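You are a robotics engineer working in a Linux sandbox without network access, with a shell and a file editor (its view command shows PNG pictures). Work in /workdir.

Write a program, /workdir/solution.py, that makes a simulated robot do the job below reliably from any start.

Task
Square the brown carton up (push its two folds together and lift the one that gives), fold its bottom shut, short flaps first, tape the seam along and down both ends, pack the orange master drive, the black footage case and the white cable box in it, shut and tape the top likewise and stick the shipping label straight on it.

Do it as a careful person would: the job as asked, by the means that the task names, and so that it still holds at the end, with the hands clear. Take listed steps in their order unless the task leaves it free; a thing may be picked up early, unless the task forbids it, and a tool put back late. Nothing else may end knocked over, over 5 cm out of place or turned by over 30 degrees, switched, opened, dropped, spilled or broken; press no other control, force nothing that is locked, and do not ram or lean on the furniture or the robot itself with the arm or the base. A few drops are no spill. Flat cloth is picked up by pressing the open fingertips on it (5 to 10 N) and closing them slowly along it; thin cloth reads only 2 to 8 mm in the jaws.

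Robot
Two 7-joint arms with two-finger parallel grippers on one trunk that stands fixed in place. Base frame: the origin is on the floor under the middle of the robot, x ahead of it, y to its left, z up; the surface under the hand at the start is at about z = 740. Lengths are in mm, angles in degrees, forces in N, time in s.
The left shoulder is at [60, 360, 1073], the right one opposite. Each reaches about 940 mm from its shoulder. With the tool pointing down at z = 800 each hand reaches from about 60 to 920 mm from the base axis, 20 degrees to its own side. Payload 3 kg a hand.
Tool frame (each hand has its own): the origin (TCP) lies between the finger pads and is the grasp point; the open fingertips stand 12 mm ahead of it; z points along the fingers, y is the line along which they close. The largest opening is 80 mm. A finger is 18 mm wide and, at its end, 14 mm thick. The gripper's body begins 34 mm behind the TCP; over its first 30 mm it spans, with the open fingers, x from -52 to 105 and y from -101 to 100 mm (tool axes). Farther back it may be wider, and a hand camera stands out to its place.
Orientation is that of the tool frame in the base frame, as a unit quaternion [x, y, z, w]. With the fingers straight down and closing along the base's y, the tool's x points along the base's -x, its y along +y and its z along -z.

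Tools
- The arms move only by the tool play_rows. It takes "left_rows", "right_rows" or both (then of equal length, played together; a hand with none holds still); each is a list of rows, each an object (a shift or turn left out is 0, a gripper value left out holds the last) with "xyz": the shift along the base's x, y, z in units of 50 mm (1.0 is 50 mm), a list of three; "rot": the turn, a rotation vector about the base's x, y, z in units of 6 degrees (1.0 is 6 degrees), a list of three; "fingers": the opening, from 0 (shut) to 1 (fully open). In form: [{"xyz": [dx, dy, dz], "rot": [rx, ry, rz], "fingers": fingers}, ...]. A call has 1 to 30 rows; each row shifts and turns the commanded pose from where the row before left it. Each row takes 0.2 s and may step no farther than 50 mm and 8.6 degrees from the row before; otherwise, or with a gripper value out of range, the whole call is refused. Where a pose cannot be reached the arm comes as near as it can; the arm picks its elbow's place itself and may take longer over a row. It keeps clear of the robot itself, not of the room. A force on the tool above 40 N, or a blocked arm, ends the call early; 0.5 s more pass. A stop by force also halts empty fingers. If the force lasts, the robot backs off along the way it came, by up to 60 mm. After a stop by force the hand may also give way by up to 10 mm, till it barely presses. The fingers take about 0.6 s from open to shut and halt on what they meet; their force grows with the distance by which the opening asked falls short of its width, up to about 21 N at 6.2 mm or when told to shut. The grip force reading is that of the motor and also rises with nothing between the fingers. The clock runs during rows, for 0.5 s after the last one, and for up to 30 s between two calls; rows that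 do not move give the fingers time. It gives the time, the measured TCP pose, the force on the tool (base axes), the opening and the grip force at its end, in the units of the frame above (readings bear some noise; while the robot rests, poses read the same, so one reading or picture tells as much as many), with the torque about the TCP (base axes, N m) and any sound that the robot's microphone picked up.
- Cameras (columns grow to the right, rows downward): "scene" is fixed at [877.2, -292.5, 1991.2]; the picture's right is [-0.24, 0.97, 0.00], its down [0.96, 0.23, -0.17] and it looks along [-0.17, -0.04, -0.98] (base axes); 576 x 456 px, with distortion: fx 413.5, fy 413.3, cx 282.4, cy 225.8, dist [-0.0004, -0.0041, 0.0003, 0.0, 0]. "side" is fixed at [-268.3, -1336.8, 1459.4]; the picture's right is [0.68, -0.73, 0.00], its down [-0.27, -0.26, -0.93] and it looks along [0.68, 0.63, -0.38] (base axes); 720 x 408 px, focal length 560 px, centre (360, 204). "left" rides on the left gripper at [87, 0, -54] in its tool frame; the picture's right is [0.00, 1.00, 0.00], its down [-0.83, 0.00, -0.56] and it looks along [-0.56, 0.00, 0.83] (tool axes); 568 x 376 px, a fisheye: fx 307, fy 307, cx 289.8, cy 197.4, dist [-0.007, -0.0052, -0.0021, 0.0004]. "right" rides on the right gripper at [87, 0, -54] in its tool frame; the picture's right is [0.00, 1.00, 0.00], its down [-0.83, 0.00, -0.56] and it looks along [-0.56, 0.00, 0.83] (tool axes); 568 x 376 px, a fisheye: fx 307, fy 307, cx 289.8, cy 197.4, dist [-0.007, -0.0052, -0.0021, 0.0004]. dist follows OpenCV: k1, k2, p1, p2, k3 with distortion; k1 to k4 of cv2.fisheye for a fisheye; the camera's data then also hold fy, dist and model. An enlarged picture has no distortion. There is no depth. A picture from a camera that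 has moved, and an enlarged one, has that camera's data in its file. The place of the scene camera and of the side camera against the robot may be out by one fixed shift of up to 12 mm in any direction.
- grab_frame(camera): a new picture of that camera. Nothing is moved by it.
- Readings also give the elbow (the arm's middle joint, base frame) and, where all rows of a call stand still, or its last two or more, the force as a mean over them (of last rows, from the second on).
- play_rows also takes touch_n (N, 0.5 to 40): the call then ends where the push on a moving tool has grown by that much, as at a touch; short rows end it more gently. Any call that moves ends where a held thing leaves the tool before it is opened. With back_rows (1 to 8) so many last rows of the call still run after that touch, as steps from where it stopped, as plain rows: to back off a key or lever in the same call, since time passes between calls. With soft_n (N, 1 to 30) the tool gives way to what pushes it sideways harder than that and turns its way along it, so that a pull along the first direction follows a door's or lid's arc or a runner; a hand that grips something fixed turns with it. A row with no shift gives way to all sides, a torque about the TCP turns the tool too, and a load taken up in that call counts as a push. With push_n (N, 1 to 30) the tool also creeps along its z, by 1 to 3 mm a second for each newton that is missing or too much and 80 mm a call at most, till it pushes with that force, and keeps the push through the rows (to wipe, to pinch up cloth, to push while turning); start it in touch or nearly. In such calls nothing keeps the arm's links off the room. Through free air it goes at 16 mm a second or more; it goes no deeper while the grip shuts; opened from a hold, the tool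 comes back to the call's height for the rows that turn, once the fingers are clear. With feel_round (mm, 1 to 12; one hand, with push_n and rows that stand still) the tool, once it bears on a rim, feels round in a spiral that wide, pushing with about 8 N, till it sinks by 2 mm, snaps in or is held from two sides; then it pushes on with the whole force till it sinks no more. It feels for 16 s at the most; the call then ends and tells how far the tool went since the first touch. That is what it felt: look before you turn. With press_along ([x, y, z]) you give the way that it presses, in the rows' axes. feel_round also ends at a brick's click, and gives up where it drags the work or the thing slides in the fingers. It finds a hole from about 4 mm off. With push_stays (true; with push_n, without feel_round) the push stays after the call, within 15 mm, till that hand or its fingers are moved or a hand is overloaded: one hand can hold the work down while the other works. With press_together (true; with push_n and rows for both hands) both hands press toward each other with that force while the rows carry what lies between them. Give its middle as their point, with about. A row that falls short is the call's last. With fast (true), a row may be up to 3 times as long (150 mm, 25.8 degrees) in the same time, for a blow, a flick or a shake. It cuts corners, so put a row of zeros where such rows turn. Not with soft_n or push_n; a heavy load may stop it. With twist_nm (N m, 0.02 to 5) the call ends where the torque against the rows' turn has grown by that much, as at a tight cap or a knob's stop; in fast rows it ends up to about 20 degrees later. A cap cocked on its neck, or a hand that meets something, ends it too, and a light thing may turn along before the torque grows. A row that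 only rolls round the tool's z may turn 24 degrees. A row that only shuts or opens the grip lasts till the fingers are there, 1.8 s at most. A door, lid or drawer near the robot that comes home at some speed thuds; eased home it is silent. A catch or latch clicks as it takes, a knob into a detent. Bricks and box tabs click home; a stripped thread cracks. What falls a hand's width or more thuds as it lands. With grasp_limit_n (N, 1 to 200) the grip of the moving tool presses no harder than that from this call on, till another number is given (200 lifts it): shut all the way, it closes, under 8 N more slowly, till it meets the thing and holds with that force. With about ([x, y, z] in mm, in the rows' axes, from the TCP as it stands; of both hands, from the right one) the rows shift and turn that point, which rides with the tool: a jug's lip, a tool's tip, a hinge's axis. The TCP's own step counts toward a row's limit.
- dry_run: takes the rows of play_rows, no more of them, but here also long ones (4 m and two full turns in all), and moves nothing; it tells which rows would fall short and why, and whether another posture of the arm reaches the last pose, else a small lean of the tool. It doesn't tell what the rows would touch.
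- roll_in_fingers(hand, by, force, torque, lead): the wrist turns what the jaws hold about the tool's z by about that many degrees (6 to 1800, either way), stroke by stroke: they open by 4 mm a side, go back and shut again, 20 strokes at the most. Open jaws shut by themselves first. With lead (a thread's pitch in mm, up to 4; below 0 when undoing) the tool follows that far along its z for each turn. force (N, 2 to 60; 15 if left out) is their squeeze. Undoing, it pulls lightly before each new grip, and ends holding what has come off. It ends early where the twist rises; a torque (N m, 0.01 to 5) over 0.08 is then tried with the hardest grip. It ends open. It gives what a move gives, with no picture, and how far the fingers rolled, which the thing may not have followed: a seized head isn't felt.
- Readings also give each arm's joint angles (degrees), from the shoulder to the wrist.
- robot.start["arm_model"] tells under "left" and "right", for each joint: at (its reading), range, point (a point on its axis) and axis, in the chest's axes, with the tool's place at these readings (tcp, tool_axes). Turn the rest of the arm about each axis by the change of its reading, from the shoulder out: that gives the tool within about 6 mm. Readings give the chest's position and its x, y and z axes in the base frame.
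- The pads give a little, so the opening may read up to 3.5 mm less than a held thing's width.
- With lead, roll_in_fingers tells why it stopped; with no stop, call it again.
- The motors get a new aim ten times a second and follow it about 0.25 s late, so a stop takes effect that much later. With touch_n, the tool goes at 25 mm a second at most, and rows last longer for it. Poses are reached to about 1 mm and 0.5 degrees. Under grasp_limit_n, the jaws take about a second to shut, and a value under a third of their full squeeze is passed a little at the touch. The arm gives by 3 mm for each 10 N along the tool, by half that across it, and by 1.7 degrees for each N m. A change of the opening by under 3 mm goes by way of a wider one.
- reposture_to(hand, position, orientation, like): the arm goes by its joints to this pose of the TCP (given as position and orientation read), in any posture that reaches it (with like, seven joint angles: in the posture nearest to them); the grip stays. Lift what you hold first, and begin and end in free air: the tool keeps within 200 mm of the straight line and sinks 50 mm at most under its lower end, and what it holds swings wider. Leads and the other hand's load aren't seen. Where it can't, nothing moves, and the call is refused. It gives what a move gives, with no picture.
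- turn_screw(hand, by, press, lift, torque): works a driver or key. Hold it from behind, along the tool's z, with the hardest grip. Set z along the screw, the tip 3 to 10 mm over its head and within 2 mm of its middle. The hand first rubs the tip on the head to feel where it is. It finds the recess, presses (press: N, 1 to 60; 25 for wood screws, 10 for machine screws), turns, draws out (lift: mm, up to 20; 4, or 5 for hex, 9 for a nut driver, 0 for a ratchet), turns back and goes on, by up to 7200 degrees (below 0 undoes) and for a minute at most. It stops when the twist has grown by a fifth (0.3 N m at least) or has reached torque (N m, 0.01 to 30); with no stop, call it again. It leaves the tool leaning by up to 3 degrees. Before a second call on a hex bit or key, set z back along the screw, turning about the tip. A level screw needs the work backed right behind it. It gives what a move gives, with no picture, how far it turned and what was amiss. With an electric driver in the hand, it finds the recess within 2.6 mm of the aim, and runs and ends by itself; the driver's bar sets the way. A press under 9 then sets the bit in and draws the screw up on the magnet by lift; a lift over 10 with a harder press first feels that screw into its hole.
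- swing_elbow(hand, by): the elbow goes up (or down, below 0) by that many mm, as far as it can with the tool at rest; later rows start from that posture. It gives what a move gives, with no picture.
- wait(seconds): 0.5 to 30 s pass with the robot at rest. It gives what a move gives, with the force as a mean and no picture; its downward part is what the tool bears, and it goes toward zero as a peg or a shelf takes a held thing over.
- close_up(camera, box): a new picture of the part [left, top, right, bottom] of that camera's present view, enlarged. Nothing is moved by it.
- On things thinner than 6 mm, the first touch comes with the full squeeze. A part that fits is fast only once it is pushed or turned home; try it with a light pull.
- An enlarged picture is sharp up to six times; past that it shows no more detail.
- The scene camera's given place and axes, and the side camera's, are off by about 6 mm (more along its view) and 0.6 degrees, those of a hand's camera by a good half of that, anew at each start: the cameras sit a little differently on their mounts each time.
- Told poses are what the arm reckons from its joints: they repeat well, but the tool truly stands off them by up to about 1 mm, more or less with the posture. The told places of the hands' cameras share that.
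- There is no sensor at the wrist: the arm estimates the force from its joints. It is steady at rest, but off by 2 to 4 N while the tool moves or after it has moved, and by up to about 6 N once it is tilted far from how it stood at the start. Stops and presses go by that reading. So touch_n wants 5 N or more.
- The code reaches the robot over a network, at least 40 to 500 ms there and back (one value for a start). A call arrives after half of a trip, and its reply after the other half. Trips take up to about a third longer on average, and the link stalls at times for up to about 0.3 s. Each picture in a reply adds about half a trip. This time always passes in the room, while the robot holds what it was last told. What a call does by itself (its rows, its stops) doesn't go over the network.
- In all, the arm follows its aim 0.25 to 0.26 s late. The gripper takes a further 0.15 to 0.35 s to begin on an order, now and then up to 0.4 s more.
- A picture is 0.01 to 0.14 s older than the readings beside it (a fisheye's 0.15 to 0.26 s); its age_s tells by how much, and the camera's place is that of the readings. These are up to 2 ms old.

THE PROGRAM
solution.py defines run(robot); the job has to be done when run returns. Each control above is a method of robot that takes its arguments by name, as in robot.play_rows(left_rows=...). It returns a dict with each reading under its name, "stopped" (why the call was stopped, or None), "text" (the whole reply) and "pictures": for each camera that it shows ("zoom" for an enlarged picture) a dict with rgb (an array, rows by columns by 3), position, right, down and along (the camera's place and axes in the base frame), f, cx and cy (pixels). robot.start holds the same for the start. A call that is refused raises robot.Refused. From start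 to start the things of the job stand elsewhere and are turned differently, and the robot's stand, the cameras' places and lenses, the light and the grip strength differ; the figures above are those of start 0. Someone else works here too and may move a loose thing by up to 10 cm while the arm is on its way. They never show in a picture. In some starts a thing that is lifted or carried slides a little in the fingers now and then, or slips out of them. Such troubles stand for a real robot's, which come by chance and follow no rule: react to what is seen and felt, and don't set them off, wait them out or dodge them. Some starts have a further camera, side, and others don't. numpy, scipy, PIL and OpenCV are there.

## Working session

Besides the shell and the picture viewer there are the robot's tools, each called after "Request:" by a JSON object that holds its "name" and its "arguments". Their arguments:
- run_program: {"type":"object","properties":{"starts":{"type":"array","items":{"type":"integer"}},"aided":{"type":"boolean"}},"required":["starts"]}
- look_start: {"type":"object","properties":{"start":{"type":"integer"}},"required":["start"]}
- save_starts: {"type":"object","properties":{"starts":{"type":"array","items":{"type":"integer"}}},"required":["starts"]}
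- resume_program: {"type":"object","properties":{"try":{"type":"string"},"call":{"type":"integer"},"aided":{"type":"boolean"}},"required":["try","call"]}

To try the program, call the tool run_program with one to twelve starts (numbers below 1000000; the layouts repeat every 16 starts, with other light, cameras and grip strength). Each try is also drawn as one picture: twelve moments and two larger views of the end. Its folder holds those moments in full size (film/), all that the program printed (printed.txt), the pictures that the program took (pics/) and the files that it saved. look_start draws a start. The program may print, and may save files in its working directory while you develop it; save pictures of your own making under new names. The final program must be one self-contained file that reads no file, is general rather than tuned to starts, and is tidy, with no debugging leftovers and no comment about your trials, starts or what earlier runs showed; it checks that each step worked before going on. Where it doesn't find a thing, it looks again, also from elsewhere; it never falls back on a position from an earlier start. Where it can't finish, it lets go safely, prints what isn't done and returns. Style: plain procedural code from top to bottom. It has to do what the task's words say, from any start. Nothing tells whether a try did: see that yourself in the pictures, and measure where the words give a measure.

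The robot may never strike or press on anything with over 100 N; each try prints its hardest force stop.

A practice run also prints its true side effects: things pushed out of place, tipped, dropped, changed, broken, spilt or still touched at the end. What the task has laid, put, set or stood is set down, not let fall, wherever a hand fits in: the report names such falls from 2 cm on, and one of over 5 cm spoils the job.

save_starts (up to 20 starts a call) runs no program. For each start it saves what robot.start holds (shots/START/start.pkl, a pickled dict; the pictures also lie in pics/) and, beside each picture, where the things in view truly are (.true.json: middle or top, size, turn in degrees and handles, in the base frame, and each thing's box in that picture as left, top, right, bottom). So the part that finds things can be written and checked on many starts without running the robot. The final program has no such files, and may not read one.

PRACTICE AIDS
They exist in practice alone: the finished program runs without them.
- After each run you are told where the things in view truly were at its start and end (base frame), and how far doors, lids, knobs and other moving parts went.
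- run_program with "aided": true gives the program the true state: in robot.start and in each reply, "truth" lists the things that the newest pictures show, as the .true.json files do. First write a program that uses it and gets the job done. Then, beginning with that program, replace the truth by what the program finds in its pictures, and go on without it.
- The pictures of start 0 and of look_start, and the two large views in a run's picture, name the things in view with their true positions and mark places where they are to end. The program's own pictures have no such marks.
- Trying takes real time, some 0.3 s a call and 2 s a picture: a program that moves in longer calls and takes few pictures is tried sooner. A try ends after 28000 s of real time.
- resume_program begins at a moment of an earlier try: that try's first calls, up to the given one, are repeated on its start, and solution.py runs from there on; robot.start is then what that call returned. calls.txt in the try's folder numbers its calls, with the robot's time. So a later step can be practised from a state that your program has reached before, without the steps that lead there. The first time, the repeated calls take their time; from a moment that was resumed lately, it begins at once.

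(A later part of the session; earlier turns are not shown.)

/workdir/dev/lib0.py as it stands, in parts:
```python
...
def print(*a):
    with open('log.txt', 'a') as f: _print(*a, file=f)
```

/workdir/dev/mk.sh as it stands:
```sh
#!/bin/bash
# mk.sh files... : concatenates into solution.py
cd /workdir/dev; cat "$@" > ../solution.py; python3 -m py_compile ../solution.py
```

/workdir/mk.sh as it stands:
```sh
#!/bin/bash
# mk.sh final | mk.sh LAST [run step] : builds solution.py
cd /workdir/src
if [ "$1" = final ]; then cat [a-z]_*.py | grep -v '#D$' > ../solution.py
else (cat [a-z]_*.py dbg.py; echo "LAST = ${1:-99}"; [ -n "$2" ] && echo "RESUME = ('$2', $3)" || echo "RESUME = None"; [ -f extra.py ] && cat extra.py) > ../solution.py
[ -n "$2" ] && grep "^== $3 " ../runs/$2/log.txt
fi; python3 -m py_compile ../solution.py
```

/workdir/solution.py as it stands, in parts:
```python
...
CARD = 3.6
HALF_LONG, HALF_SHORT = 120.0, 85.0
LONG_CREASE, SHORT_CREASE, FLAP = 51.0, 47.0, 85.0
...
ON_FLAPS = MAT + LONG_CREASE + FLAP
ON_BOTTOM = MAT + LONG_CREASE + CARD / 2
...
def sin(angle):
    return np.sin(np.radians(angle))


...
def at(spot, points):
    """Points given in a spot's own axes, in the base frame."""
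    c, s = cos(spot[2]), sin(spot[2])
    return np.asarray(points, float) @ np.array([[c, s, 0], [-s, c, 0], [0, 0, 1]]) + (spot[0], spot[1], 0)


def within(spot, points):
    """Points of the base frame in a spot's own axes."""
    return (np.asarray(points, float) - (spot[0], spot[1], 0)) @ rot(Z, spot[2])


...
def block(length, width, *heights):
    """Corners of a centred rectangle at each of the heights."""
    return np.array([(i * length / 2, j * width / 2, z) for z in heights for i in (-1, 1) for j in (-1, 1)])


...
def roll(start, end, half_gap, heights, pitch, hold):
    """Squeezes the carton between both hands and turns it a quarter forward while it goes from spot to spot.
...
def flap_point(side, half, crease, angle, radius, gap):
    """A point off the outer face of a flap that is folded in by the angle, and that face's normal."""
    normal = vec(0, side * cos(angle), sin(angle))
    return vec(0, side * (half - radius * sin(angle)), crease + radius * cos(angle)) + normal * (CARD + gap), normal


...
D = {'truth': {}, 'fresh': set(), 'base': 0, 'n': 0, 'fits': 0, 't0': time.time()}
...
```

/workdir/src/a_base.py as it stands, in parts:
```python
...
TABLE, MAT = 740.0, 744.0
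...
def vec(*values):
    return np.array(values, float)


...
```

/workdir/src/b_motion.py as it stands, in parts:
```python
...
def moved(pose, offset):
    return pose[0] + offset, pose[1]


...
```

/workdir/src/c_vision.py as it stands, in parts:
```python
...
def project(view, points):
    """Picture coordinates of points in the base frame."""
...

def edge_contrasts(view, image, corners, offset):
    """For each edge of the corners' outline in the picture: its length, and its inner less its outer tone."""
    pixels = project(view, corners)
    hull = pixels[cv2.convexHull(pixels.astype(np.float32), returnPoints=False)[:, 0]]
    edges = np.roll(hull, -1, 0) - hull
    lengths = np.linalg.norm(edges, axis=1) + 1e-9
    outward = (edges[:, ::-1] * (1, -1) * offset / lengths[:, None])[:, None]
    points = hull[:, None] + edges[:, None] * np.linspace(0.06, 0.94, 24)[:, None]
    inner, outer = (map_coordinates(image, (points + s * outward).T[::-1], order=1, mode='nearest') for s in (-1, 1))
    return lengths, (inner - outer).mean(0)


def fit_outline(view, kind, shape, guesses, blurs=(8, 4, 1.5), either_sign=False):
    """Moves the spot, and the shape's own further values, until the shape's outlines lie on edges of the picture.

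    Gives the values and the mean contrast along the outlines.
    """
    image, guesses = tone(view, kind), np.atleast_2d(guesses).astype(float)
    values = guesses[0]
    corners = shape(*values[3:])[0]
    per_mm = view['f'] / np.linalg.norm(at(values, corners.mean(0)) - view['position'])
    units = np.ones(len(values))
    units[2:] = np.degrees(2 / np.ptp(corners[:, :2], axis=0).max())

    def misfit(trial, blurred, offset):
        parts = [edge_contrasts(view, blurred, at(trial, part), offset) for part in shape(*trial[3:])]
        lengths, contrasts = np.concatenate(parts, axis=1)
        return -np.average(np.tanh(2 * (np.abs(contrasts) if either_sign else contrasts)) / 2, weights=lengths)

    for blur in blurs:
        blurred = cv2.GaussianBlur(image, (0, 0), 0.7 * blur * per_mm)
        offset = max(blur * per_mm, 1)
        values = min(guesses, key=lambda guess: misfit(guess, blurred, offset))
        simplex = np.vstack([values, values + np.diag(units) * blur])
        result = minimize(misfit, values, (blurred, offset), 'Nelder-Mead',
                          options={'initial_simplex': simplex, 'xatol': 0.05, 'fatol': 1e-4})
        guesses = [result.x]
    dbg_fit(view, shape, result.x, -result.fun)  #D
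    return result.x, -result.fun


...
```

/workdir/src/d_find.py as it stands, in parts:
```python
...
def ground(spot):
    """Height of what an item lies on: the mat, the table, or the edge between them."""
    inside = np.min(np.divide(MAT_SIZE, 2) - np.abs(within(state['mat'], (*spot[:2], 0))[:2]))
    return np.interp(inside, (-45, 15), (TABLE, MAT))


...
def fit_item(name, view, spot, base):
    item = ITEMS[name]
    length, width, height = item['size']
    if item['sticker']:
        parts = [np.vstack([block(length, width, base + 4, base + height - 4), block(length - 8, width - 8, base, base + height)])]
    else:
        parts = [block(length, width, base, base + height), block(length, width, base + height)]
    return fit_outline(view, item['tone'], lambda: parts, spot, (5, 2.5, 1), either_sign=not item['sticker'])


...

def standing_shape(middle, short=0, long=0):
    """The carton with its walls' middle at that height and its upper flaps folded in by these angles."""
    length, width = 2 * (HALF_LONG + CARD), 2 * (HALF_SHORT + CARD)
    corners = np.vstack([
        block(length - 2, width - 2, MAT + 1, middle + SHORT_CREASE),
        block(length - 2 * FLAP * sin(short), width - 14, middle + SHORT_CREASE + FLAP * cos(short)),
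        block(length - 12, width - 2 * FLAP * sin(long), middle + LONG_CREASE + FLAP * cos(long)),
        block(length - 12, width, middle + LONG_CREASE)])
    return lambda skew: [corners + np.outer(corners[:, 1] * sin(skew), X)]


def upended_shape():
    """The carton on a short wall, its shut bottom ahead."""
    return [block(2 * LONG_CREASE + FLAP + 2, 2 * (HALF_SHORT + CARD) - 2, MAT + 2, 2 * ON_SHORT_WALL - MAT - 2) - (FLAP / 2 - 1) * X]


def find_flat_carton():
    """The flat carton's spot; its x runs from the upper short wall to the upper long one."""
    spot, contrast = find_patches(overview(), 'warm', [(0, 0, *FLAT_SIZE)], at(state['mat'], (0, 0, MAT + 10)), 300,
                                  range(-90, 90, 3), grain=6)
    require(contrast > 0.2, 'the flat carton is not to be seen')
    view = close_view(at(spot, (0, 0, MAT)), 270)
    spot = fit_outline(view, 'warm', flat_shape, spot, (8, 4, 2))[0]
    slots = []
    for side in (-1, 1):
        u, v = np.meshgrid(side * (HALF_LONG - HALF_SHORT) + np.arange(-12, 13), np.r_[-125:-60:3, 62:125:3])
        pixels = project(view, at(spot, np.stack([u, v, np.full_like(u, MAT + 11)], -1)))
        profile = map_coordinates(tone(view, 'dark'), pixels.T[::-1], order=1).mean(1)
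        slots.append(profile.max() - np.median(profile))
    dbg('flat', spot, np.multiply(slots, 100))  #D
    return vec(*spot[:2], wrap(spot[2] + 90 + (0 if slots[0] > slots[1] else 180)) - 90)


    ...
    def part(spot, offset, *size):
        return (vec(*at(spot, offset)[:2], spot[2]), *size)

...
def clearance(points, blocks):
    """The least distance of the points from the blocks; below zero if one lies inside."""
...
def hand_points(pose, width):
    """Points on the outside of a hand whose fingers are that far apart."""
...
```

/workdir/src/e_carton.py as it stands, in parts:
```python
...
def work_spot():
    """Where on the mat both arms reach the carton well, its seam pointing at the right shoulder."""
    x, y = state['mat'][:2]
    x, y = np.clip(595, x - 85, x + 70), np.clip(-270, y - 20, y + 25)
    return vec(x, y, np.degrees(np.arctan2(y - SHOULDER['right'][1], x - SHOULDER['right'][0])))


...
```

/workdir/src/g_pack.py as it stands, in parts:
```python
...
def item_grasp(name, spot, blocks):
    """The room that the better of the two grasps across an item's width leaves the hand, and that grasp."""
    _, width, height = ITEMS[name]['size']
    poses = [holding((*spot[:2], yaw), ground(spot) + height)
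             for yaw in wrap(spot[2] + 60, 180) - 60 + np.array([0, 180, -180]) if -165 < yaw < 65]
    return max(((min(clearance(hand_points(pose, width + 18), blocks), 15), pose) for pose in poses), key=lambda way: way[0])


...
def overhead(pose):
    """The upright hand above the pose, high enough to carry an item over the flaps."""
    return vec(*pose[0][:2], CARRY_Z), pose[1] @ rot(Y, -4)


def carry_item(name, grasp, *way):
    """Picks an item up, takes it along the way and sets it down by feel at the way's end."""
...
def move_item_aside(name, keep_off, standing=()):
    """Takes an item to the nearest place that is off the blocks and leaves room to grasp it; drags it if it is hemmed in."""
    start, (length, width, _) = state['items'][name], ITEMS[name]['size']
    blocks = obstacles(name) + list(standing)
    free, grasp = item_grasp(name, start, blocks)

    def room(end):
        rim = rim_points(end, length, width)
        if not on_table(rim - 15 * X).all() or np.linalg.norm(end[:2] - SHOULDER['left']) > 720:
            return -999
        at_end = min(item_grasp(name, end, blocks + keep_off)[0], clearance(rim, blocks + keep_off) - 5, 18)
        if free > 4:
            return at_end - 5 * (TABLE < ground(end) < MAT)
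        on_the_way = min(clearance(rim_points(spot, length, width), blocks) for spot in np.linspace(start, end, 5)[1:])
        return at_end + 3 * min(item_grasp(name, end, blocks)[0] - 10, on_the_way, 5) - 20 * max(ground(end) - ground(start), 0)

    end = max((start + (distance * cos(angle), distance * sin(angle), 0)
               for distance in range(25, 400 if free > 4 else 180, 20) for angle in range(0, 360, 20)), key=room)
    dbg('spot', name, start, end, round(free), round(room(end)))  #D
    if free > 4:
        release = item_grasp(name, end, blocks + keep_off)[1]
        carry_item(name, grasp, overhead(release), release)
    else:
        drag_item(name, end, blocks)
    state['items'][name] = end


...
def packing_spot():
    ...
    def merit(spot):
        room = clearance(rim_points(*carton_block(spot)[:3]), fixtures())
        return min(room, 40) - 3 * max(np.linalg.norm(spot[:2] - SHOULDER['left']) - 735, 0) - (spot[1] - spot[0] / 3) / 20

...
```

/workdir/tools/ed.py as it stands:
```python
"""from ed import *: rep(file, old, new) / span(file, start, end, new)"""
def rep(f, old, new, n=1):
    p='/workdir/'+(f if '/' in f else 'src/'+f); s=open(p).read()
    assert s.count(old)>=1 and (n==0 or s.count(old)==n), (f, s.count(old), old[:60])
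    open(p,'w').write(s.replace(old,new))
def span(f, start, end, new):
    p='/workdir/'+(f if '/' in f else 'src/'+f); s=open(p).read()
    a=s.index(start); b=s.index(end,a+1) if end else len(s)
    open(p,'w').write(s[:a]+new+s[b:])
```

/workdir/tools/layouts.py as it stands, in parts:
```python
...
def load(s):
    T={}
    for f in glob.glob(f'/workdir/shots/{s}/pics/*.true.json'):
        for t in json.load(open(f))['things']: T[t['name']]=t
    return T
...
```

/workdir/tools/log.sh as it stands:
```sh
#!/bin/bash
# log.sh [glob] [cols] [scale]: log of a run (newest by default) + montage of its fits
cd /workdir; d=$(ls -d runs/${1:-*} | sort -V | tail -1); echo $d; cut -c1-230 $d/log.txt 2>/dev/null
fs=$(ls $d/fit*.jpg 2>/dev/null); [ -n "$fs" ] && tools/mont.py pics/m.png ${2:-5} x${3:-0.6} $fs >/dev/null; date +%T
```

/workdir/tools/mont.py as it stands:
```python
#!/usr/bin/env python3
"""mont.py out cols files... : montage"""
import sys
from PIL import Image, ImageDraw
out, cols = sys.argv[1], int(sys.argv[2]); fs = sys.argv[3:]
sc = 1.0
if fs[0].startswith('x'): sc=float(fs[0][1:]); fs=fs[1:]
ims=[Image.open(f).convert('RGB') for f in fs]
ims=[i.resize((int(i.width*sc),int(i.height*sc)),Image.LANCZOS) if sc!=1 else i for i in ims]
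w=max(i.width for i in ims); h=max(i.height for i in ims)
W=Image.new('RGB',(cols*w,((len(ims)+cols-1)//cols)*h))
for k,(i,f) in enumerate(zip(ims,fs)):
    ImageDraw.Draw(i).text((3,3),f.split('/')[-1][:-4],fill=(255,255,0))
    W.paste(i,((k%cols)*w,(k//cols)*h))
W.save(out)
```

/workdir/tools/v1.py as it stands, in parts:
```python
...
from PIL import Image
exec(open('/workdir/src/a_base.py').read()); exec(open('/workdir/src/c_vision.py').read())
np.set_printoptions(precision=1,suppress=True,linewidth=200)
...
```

```bash
cd /workdir && ls runs | tail -3 && tail -3 solution.py && grep -n "def pack_item" -A26 src/g_pack.py
```

```text
030_start2
031_start2
032_start2
    note('then', q=True); call('grab_frame', camera='side' if 'side' in state['robot'].start.get('pictures', {'side': 0}) else 'scene')
LAST = 10
RESUME = ('032_start2', 6)
121:def pack_item(name):
122-    """Stacks an item in the middle of the carton, where the short flaps swing clear of it."""
123-    target = packing_spot()
124-    for _ in range(7):
125-        find_carton(standing_shape(ON_BOTTOM), 0)
126-        find_items(overview())
127-        spot = lengthwise()
128-        arrived = np.abs(spot - target).max() < 8
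129-        route = [carton_block(step) for step in np.linspace(spot, target, 1 if arrived else 4)]
130-        free, grasp = item_grasp(name, state['items'][name], obstacles(name) + route[-1:])
131-        in_the_way = ([] if arrived else items_on(route)) + ([] if free > 4 else [name])
132-        if in_the_way:
133-            move_item_aside(in_the_way[0], route, route[:1])
134-        elif not arrived:
135-            slide_carton(ON_BOTTOM, target)
136-        else:
137-            top = MAT + CARD + sum(item['size'][2] for other, item in ITEMS.items() if other == name or other not in state['items'])
138-            release = holding((*at(spot, -12 * Y)[:2], spot[2] - 90), top)
139-            entry = overhead(moved(release, rot(Z, spot[2]) @ (0, -5, 0)))
140-            carry_item(name, grasp, entry, moved(entry, -130 * Z), release)
141-            del state['items'][name]
142-            return
143-    raise Unfinished(f'there is no room to grasp the {name}')
144-
145-
146-def pack_drive():
147-    pack_item('orange master drive')
```

```bash
cd /workdir && PYTHONPATH=tools python3 - <<'E'
from ed import *
rep('g_pack.py',"- (spot[1] - spot[0] / 3) / 20","- np.linalg.norm(spot - work_spot()) / 20")
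rep('g_pack.py',"""    def room(end):
        rim =""","""    def release(end):
        return moved(grasp, vec(*(end - start)[:2], ground(end) - ground(start)))

    def room(end):
        rim =""")
rep('g_pack.py',"return at_end - 5 * (TABLE < ground(end) < MAT)","return min(at_end, clearance(hand_points(release(end), width + 18), blocks))")
rep('g_pack.py',"""        release = item_grasp(name, end, blocks + keep_off)[1]
        carry_item(name, grasp, overhead(release), release)
""","""        carry_item(name, grasp, overhead(release(end)), release(end))
""")
E
./mk.sh 10 032_start2 6
```

```text
== 6 pack the orange master drive [call 146] t=381.8 real=592
```

Request:
{"name": "resume_program", "arguments": {"try": "032_start2", "call": 146, "aided": true}}

```text
start 2: the program ran to its end; ended at 741 s after 141 calls; force stops 0; side effects: none; picture: runs/033_start2/film.png
truly, at the start (base frame, mm): brown carton middle [580.0, -185.0, 746.0], turned -90.0 degrees; orange master drive middle [479.0, 10.0, 755.0], turned -115.0 degrees; brown carton inside top [535.0, -185.0, 832.0], turned -90.0 degrees; black footage case middle [448.0, 135.0, 756.0], turned 100.0 degrees; white cable box middle [568.0, 217.0, 759.0], turned 79.0 degrees; shipping label middle [685.0, 40.0, 819.0], turned -90.0 degrees; brown carton back bottom flap middle [486.0, -355.0, 756.0], turned to 0.0 degrees (shut 90.0, open 0.0); brown carton back wall middle [580.0, -355.0, 756.0], turned to 178.0 degrees (shut 90.0, open 0.0); brown carton right bottom flap middle [490.0, -390.0, 749.0], turned to -0.0 degrees (shut 90.0, open 0.0); green packing mat middle [595.0, -270.0, 742.0], turned -90.0 degrees; brown carton front bottom flap middle [486.0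, -185.0, 746.0], turned to 0.0 degrees (shut 90.0, open 0.0); brown carton right wall middle [580.0, -390.0, 749.0], turned to 2.0 degrees (shut 90.0, open 0.0); brown carton left bottom flap middle [490.0, -150.0, 753.0], turned to 0.0 degrees (shut 90.0, open 0.0); brown carton left wall middle [580.0, -150.0, 753.0], turned to 2.0 degrees (shut 90.0, open 0.0); brown carton back top flap middle [674.0, -355.0, 756.0], turned to 0.0 degrees (shut 90.0, open 0.0); label feeder middle [711.0, 40.0, 781.0], turned -90.0 degrees
truly, at the end (base frame, mm): brown carton middle [602.0, -361.0, 796.0], turned -170.0 degrees; orange master drive middle [586.0, -289.0, 758.0], turned -170.0 degrees; brown carton inside top [588.0, -275.0, 752.0], turned -170.0 degrees; black footage case middle [587.0, -288.0, 781.0], turned 10.0 degrees; white cable box middle [586.0, -289.0, 809.0], turned 9.0 degrees; shipping label middle [685.0, 40.0, 819.0], turned -90.0 degrees; brown carton back top flap middle [579.0, -232.0, 847.0], turned to 90.2 degrees (shut 90.0, open 0.0); brown carton back wall middle [572.0, -190.0, 796.0], turned to 90.5 degrees (shut 90.0, open 0.0); brown carton left top flap middle [664.0, -262.0, 843.0], turned to 90.0 degrees (shut 90.0, open 0.0); brown carton right top flap middle [509.0, -288.0, 843.0], turned to 90.0 degrees (shut 90.0, open 0.0); brown carton front top flap middle [595.0, -318.0, 847.0], turned to 90.3 degrees (shut 90.0, open 0.0); red tape gun middle [617.0, -617.0, 773.0], turned 11.0 degrees; brown carton back bottom flap middle [579.0, -232.0, 746.0], turned to 90.0 degrees (shut 90.0, open 0.0); brown carton left wall middle [707.0, -255.0, 796.0], turned to 89.5 degrees (shut 90.0, open 0.0); brown carton right wall middle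 [467.0, -295.0, 796.0], turned to 89.5 degrees (shut 90.0, open 0.0); green packing mat middle [595.0, -270.0, 742.0], turned -90.0 degrees
truly, parts that move: brown carton back bottom flap turns from 90 (shut) to 0 (open) degrees: 0 at the start, 0 to 90.3 on the way, 90 at the end; brown carton back wall turns from 90 (shut) to 0 (open) degrees: 178 at the start, 46.7 to 178 on the way, 90.5 at the end; brown carton right bottom flap turns from 90 (shut) to 0 (open) degrees: -0 at the start, -0 to 156.1 on the way, 89.7 at the end; brown carton front bottom flap turns from 90 (shut) to 0 (open) degrees: 0 at the start, -0.1 to 90.3 on the way, 90 at the end; brown carton right wall turns from 90 (shut) to 0 (open) degrees: 2 at the start, 2 to 133.3 on the way, 89.5 at the end; brown carton left bottom flap turns from 90 (shut) to 0 (open) degrees: 0 at the start, 0 to 155.5 on the way, 89.7 at the end; brown carton left wall turns from 90 (shut) to 0 (open) degrees: 2 at the start, 2 to 133.3 on the way, 89.5 at the end; brown carton back top flap turns from 90 (shut) to 0 (open) degrees: 0 at the start, 0 to 90.3 on the way, 90.2 at the end
```

```bash
cd /workdir; tools/log.sh
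```

```text
runs/033_start2
== 6 pack the orange master drive [call 146] t=381.8 real=697
[150] carton 595.2,-270.5,9.1,-2.6 c0.31 yaw -171.0 
item orange master drive [483.3   7.3 -24. ] 1.08
item black footage case [451.3 129.9  12. ] 0.41
item white cable box [569.9 214.9 -12. ] 0.48
[157] pinched |r 609,-357,913 F1,-0,1 o3 fb90 lb90 rb90 rw88 
[158] slid |r 586,-270,914 F0,-1,0 o3 fb90 lb90 rb90 rw88 
[163] carton 541.8,-198.0,31.6,-2.9 c0.30 yaw -148.0 
item orange master drive [482.    4.5 -24. ] 1.05
item black footage case [451.3 129.9  12. ] 0.41
item white cable box [569.9 214.9 -12. ] 0.48
hand sees [ 2.8 -1.9  0.6] 1.16
[171] item |l 486,5,766 d-2,0,1 F0,0,1 o56 bb90 fb90 lb90 rb90 rw88 
[172] over |l 554,-220,981 F1,1,-2 o56 q25,57,47,57,-38,81,6 bb90 fb90 lb90 rw88 
[173] low |l 552,-216,778 d-1,0,2 F0,1,-2 o56 q29,74,40,54,-43,71,6 bb90 fb90 lb90 rb90 rw88 
[174] down |l 552,-217,770 d-1,-0,3 F1,1,0 o56 bb90 fb90 lb90 rb90 rw88 
[177] released |l 552,-216,798 d-1,0,2 F1,-0,0 o68 bb90 fb90 lb90 rb90 rw88 
== 7 pack the black footage case [call 178] t=448.3 real=808
[181] carton 541.8,-198.0,31.6,-2.9 c0.30 yaw -148.0 or:-1,-12,759/0 
item black footage case [451.3 129.9  12. ] 0.41
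item white cable box [569.9 214.9 -12. ] 0.48
hand sees [ 1.4  0.4 -0.6] 0.39
[188] item |l 458,135,767 F0,1,1 o50 bb90 fb90 lb90 rb90 rw88 
[189] over |l 556,-221,980 F0,2,-0 o50 q24,59,51,56,-42,83,6 bb90 fb90 lb90 rw88 
[190] low |l 553,-216,801 F-0,2,-0 o50 q27,73,45,55,-46,73,7 bb90 fb90 lb90 rb90 rw88 
[191] down |l 553,-216,792 d0,0,2 F-1,2,2 o50 bb90 fb90 lb90 rb90 rw88 
[194] released |l 553,-217,821 F-0,2,-1 o61 bb90 fb90 lb90 rb90 rw88 
== 8 pack the white cable box [call 195] t=488.9 real=876
[198] carton 541.7,-198.0,31.5,-2.9 c0.30 yaw -148.0 or:-1,-12,759/0 bl:1,-11,782/0 
item white cable box [569.9 214.9 -12. ] 0.48
hand sees [ 5.5 -0.9 -1.1] 0.52
[204] item |l 577,214,774 F0,1,0 o51 bb90 fb90 lb90 
[205] over |l 557,-221,982 F1,1,-1 o51 q27,56,44,56,-36,81,4 bb90 fb90 lb90 rw88 
[206] low |l 553,-217,834 d-0,-0,2 F2,1,-0 o51 q29,67,40,56,-39,73,5 bb90 fb90 lb90 rb90 rw88 
[207] down |l 553,-217,826 d-0,0,3 F1,0,4 o51 bb90 fb90 lb90 rb90 rw88 
[210] released |l 553,-216,854 F2,2,0 o64 bb90 fb90 lb90 rb90 
== 9 fold the top shut [call 211] t=529.5 real=927
[214] carton 541.7,-198.1,31.6,-2.9 c0.30 yaw -148.0 or:-1,-12,759/0 bl:0,-12,782/0 wh:-0,-13,810/-1 
[217] pinched |r 586,-272,914 F1,0,2 o3 fb90 lb90 rb90 rw88 
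[218] slid |r 509,-284,914 F0,-1,-1 o3 fb90 lb90 rb90 rw88 
[223] carton 595.8,-271.2,-80.0,-1.6 c0.32 yaw 99.0 or:-2,-15,759/-1 bl:-1,-14,782/-1 wh:-2,-15,810/-2 
[228] bent |l 603,-149,818 F3,-3,0 o18 |r 643,-381,818 d-2,3,0 F-1,6,1 o20 bb90 lb90 lt155 rb90 rt158 rw88 
[235] carton 597.4,-279.2,-80.7,4.2 c0.23 yaw 99.0 or:-10,-14,759/-0 bl:-7,-13,782/-0 wh:-9,-14,810/-1 
[238] pinched |r 511,-294,913 F-0,0,1 o3 fb90 lb90 lt84 rb90 rt84 rw88 
[239] slid |r 610,-356,913 F-1,0,0 o3 fb90 lb90 lt84 rb90 rt84 rw88 
[244] carton 594.1,-272.2,9.4,-7.2 c0.22 yaw -171.0 or:-8,-12,759/-0 bl:-6,-11,782/-0 wh:-7,-12,810/-1 
[246] long |l 573,-151,920 F1,2,0 q9,40,37,104,-6,20,-40 |r 614,-392,920 F-1,2,2 q-28,20,18,118,26,58,-127 bb90 fb90 lt84 rt84 rw88 
[247] 20 |l 583,-196,920 d2,3,-2 F2,9,-0 |r 606,-350,921 d-0,-4,-0 F-1,-8,-3 bb90 bt19 fb90 ft21 lt85 rt85 rw89 
[248] 90 |l 591,-243,866 d1,1,3 F2,5,6 |r 599,-303,866 d0,-2,3 F-1,-3,5 bb90 bt88 fb90 ft88 lb90 lt90 rt90 
[250] 90 |l 590,-242,866 d1,1,2 F-0,4,5 |r 598,-302,865 d-0,-2,2 F-1,-0,7 bb90 bt88 fb90 ft89 lb90 lt90 rt90 
[252] 90 |l 591,-242,866 d2,1,2 F1,4,7 |r 598,-303,865 d-1,-2,2 F-1,-1,7 bb90 bt88 fb90 ft88 lb90 lt90 rt90 
== 10 tape the top [call 254] t=641.5 real=1066
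[258] carton 589.6,-275.4,9.7,-0.6 c0.29 yaw -170.0 or:-5,-13,758/0 bl:-4,-12,781/0 wh:-5,-12,809/-1 
[263] held |l 514,-289,864 d-1,-1,6 F2,-0,8 o60 q-86,-72,123,70,31,49,61 bb90 bt89 fb90 ft88 lt90 rb90 rt90 rw90 
bared 0 [30.6 27.8]
[267] gun |r 574,-642,768 F1,1,2 o22 bb90 bt90 fb90 ft90 rb90 rt90 rw90 
[270] far |l 514,-289,863 d-1,-0,5 F1,1,8 o60 q-86,-72,123,69,31,49,61 |r 770,-244,973 F-2,4,-0 o22 q-23,62,26,64,60,95,59 bb90 bt90 fb90 ft90 rb90 rt90 rw90 rip18
[271] pressed |l 514,-289,863 d-1,-1,5 F1,1,8 o60 |r 747,-248,974 d2,1,1 e1.8 F3,6,-2 o22 bb90 bt90 fb90 ft90 rb90 rt90 rw90 rip1
   [272] extra {'heard': 'snap, rip, rip, rip'}
[272] corner |l 513,-289,863 d-2,-1,5 F1,-0,7 o60 |r 726,-250,1042 d0,2,3 F-3,5,7 o22 bb90 bt90 fb90 ft90 rb90 rt90 rw90 rip4
[273] mid |l 513,-289,863 d-2,-1,5 F0,0,7 o60 |r 603,-272,1045 d-0,2,3 F-2,6,6 o22 bb90 bt90 fb90 ft90 rb90 rt90 rw90 rip7
[275] side |l 576,-201,863 d-1,-1,3 F2,2,6 o60 |r 603,-272,1045 d-0,2,3 F-3,5,7 o22 bb90 bt90 ft90 lb90 lt90 rt90 rip7
[277] near |l 576,-201,863 d-1,-1,3 F1,3,6 o60 q-102,-53,139,92,104,44,-104 |r 353,-315,992 F-4,4,2 o22 q-50,3,22,152,54,105,-34 bb90 bt90 ft90 lb90 lt90 rt90 rip12
[278] down |l 576,-201,863 d-1,-1,3 F1,4,5 o60 |r 333,-317,913 d1,2,2 e3.4 F-5,6,13 o30 bb90 bt90 ft90 lb90 lt90 rt90 rip15
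[279] cut |l 576,-201,863 d-1,-1,3 F1,3,6 o60 |r 389,-308,963 d2,2,5 e5.9 F-7,2,21 o33 bb90 bt90 ft90 lb90 lt90 rt90 rip16
   [281] extra {'heard': 'rip, snap'}
rips 18 True
== 11 stick the label on [call 287] t=741.4 real=1275
16:22:41
```

View /workdir/runs/033_start2/film.png

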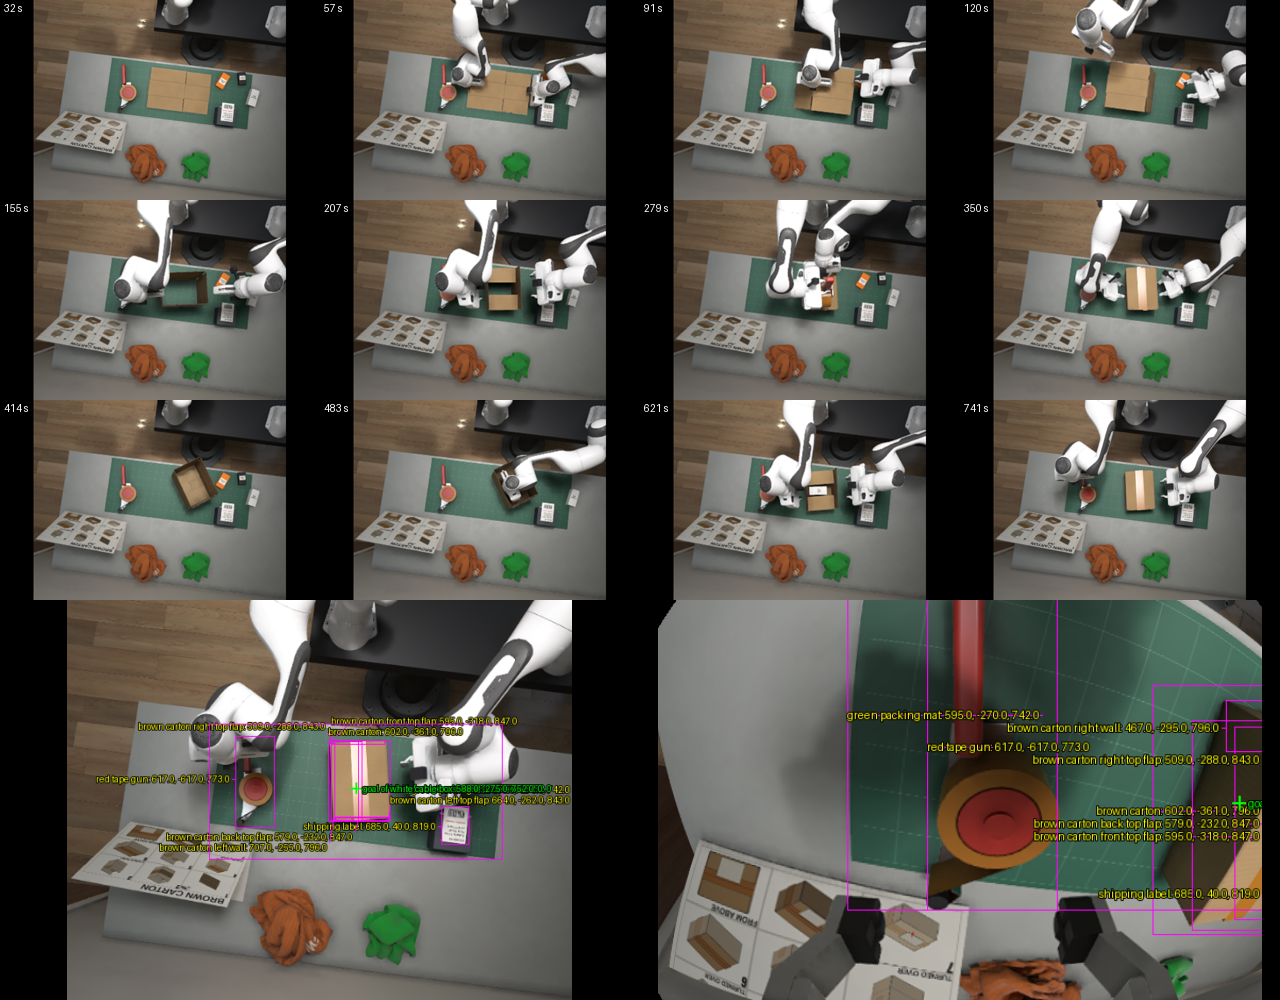

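```bash
cd /workdir && ls -t dev | head -8; grep -l -i label dev/*.py; cat runs/027_start2/log.txt | cut -c1-200; cat $(grep -l "29, *35" dev/*.py | tail -1) | cut -c1-200; tools/mont.py pics/m.png 3 x1 runs/033_start2/fit{235,244,258}.jpg runs/032_start2/fit{076,085,132}.jpg
```

```text
e1.py
f0.py
e2.py
g0.py
lib0.py
mk.sh
dev/e1.py
   extra {'the right wrist leant on something, up to 35 N': ''}
   STOP row 23 (right hand): the arm was blocked (hand on something outs
   extra {'the right wrist leant on something, up to 15 N': ''}
   extra {'the right wrist leant on something, up to 12 N': ''}
[6] at |l 635,40,827 F2,-1,-1 o23.6
     label ([685.0, 40.0, 819.0], -90.0, 0, [818.0, 820.0], None) True
   extra {'the right wrist leant on something, up to 11 N': ''}
[9] shut |l 635,40,838 d0.3,-0.2,11.5 e1.8 F-2,4,20 o2.8
     label ([688.0, 40.0, 829.0], -90.0, 0, [819.0, 839.0], None) True
   extra {'the right wrist leant on something, up to 16 N': ''}
[11] pull |l 610,40,835 F0,0,-0
     label ([649.0, 41.0, 840.0], -90.0, 61, [806.0, 873.0], None) True
   extra {'the right wrist leant on something, up to 13 N': ''}
   STOP row 1 (left hand): the held thing left the tool; the commanded p
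[13] pull |l 610,40,835 F-0,-0,-1
     label ([650.0, 41.0, 838.0], -90.0, 60, [805.0, 871.0], None) True
[15] pull |l 585,40,842 F1,-0,-1
     label ([643.0, 41.0, 826.0], -90.0, 11, [813.0, 840.0], None) True
[17] pull |l 560,40,850 F0,1,-0
     label ([617.0, 41.0, 831.0], -90.0, 7, [815.0, 848.0], None) True
[19] pull |l 560,40,890 F0,0,-0
     label ([612.0, 41.0, 854.0], -90.0, 38, [819.0, 888.0], None) True
```

View /workdir/pics/m.png

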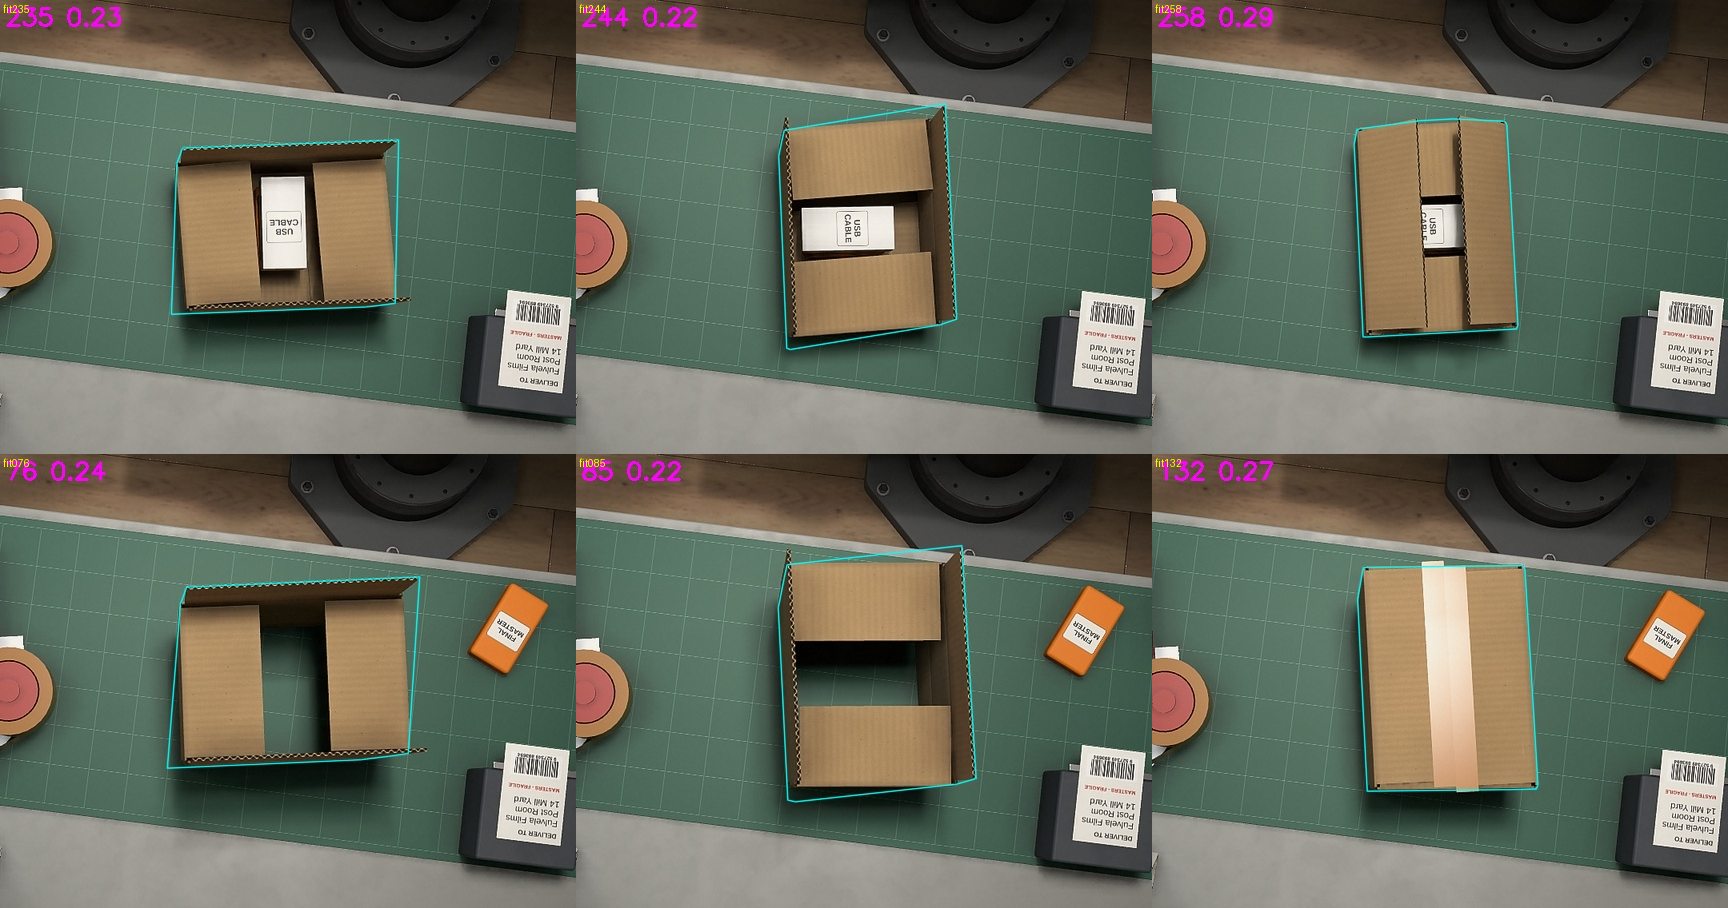

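```bash
cd /workdir && PYTHONPATH=tools python3 - <<'E'
from ed import *
span('c_vision.py','def edge_contrasts','def fit_outline','''def outline(view, corners):
    """Points along the edges of the corners' outline in the picture, with each edge's outward normal and length."""
    pixels = project(view, corners)
    hull = pixels[cv2.convexHull(pixels.astype(np.float32), returnPoints=False)[:, 0]]
    edges = np.roll(hull, -1, 0) - hull
    lengths = np.linalg.norm(edges, axis=1) + 1e-9
    return hull[:, None] + edges[:, None] * np.linspace(0.06, 0.94, 24)[:, None], edges[:, ::-1] * (1, -1) / lengths[:, None], lengths


def outline_contrast(view, image, parts, offset, creases):
    """Inner less outer tone along the parts' common outline; with creases, the steps of tone along all their outlines."""
    outlines = [outline(view, part) for part in parts]
    total = weight = 1e-9
    for points, normals, lengths in outlines:
        inner, outer = (map_coordinates(image, (points + s * offset * normals[:, None]).T[::-1], order=1, mode='nearest').T
                        for s in (-1, 1))
        shown = np.ones(inner.shape)
        for others, outward, _ in outlines:
            if others is not points and not creases:
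                beyond = (points + normals[:, None]) @ outward.T - np.sum(others[:, 0] * outward, 1)
                shown *= np.clip(beyond.max(-1) / 2, 0, 1)
        contrasts = np.sum((inner - outer) * shown, 1) / (shown.sum(1) + 1e-9)
        total += np.tanh(2 * (np.abs(contrasts) if creases else contrasts)) / 2 @ (lengths * shown.mean(1))
        weight += lengths @ shown.mean(1)
    return total / weight


''')
rep('c_vision.py','blurs=(8, 4, 1.5), either_sign=False','blurs=(8, 4, 1.5), creases=False')
span('c_vision.py','        parts = [edge_contrasts','\n    for blur in blurs','''        return -outline_contrast(view, blurred, [at(trial, part) for part in shape(*trial[3:])], offset, creases)
''')
rep('d_find.py','either_sign=not','creases=not')
span('d_find.py','def standing_shape','def find_flat_carton','''def standing_shape(middle, short=0, long=0):
    """The carton with its walls' middle at that height and its upper flaps folded in by these angles."""
    def flap(side, half, crease, angle, width):
        return np.array([flap_point(side, half + CARD / 2, middle + crease, angle, radius, -gap * CARD)[0] + x * width / 2 * X
                         for radius in (0, FLAP) for gap in (0.5, 1.5) for x in (-1, 1)])

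    parts = [block(2 * (HALF_LONG + CARD) - 1, 2 * (HALF_SHORT + CARD) - 1, MAT + 1, middle + SHORT_CREASE + 1)]
    parts += [flap(s, HALF_SHORT, LONG_CREASE, long, 2 * HALF_LONG - 5) for s in (-1, 1)]
    parts += [flap(s, HALF_LONG, SHORT_CREASE, short, 2 * HALF_SHORT - 7)[:, [1, 0, 2]] for s in (-1, 1)]
    if short == long:
        parts = [np.vstack(parts)]
    return lambda skew: [part + np.outer(part[:, 1] * sin(skew), X) for part in parts]


''')
E
./mk.sh 10; cat > tools/refit.py <<'E'
import sys,os; os.chdir('/tmp/mock')
exec(open('/workdir/solution.py').read())
def truth(T):
    c=[]
    if 'brown carton' not in T: return None
    b=T['brown carton']; yaw=b['yaw']
    for n,off in (('brown carton',(0,85)),('brown carton back wall',(0,-88.6)),):
        if n in T: c.append(at((*T[n]['centre'][:2],yaw),(0,86.8*(1 if n=='brown carton' else -1),0))[:2])
    P=[np.array(T[n]['centre'][:2]) for n in ('brown carton','brown carton back wall') if n in T]
    Q=[np.array(T[n]['centre'][:2]) for n in ('brown carton left wall','brown carton right wall') if n in T]
    return P,Q
for run,n,sh in [('032',64,(ON_FLAPS,)),('032',76,(ON_FLAPS,88)),('032',85,(ON_FLAPS,88)),('032',99,(ON_FLAPS,90,55)),('032',132,(ON_FLAPS,90,90)),('033',150,(ON_BOTTOM,)),('033',163,(ON_BOTTOM,)),('033',223,(ON_BOTTOM,)),('033',235,(ON_BOTTOM,88)),('033',244,(ON_BOTTOM,88)),('033',258,(ON_BOTTOM,90,55))]:
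    view,fit,T,mat=pickle.load(open(f'/workdir/runs/{run}_start2/carton{n:03d}.pkl','rb'))
    g=fit.copy(); g[3]=0; g[:3]+=(6,-7,2); D['n']=n; t0=time.time()
    f,c=fit_outline(view,'warm',standing_shape(*sh),g,(12,5,1.5))
    print(n,fit,f,round(c,2),round(time.time()-t0,1),[(k[13:15],within(f,T[k]['centre'])[:2]) for k in T if k=='brown carton' or k.endswith('wall')])
E
python3 tools/refit.py | sed 's/array//g'; tools/mont.py pics/m.png 3 x1 /tmp/mock/fit{235,244,258,076,085,150}.jpg; cat dev/e1.py | cut -c1-180
```

```text
64 [ 597.  -270.3  -80.5    0.4] [ 596.8 -270.2  -80.5    0.4] 0.32 0.1 [('', ([ -0.8, -87.9]))]
76 [ 598.2 -279.3  -80.3    7.1] [ 596.4 -270.7  -80.1    0.9] 0.33 0.2 [('', ([ -1.7, -87.4]))]
85 [ 595.9 -271.4    9.9   -3.6] [ 589.6 -272.1    9.6    1.9] 0.31 0.2 [('', ([ -4. , -86.4]))]
99 [ 589.7 -274.5    9.8    2.1] [ 589.  -274.     9.8    2. ] 0.28 0.2 [('', ([ -3.8, -86.6]))]
132 [ 587.7 -273.5    9.9    2.1] [ 587.4 -272.7    9.9    2.1] 0.29 0.0 [('', ([ -4.5, -86.9]))]
150 [ 595.2 -270.5    9.1   -2.6] [ 595.2 -270.4    9.1   -2.6] 0.31 0.0 [('', ([  2.3, -85.1]))]
163 [ 541.8 -198.    31.6   -2.9] [ 541.7 -197.8   31.5   -3. ] 0.29 0.0 [('', ([  3.1, -85.4]))]
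223 [ 595.8 -271.2  -80.    -1.6] [ 595.6 -271.1  -80.1   -1.6] 0.32 0.0 [('', ([  1.7, -88.2]))]
235 [ 597.4 -279.2  -80.7    4.2] [ 595.8 -271.3  -80.3   -1.8] 0.32 0.2 [('', ([  2.1, -87.4]))]
244 [ 594.1 -272.2    9.4   -7.2] [ 588.6 -272.7    9.3   -2.6] 0.3 0.2 [('', ([  1.6, -85.6]))]
258 [ 589.6 -275.4    9.7   -0.6] [ 588.8 -275.     9.6   -0.6] 0.28 0.2 [('', ([ -0.2, -86.2]))]
import pickle
def run(robot):
    init(robot,0); out={'pads':[]}
    path([{'left':(V(420,600,1120),rot(Z,35)@DOWN),'right':(V(440,-560,1120),rot(Z,-30)@DOWN)},{'left':(V(150,740,1120),rot(Z,75)@DOWN),'right':(V(150,-740,1120),rot(Z,-75)@DOWN)}]
    out['scene']=grab('scene'); out['truth']=dict(S['truth']); m=np.array(S['truth']['green packing mat']['centre'])
    out['zooms']=[zoom('scene',m+V(20,y,0),r) for y,r in ((-346,190),(0,290),(380,250))]
    out['items']={n:zoom('scene',S['truth'][n]['centre'],100) for n in ('orange master drive','black footage case','white cable box','shipping label') if n in S['truth']}
    R=rot(X,80)@rot(Z,-90)@DOWN
    go('right',V(450,-450,1120),rot(X,40)@rot(Z,-90)@DOWN,step=45,turn=8)
    for x,y,z in ((500,-120,1050),(680,-120,860),(680,120,1050),(500,120,860),(590,0,830),(590,0,1080)):
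        go('right',V(x,m[1]+y,z),R,step=45,turn=8); show('at','r'); out['pads'].append((meas('right'),zoom('scene',meas('right')[0],80)))
    pickle.dump(out,open('data.pkl','wb'))
```

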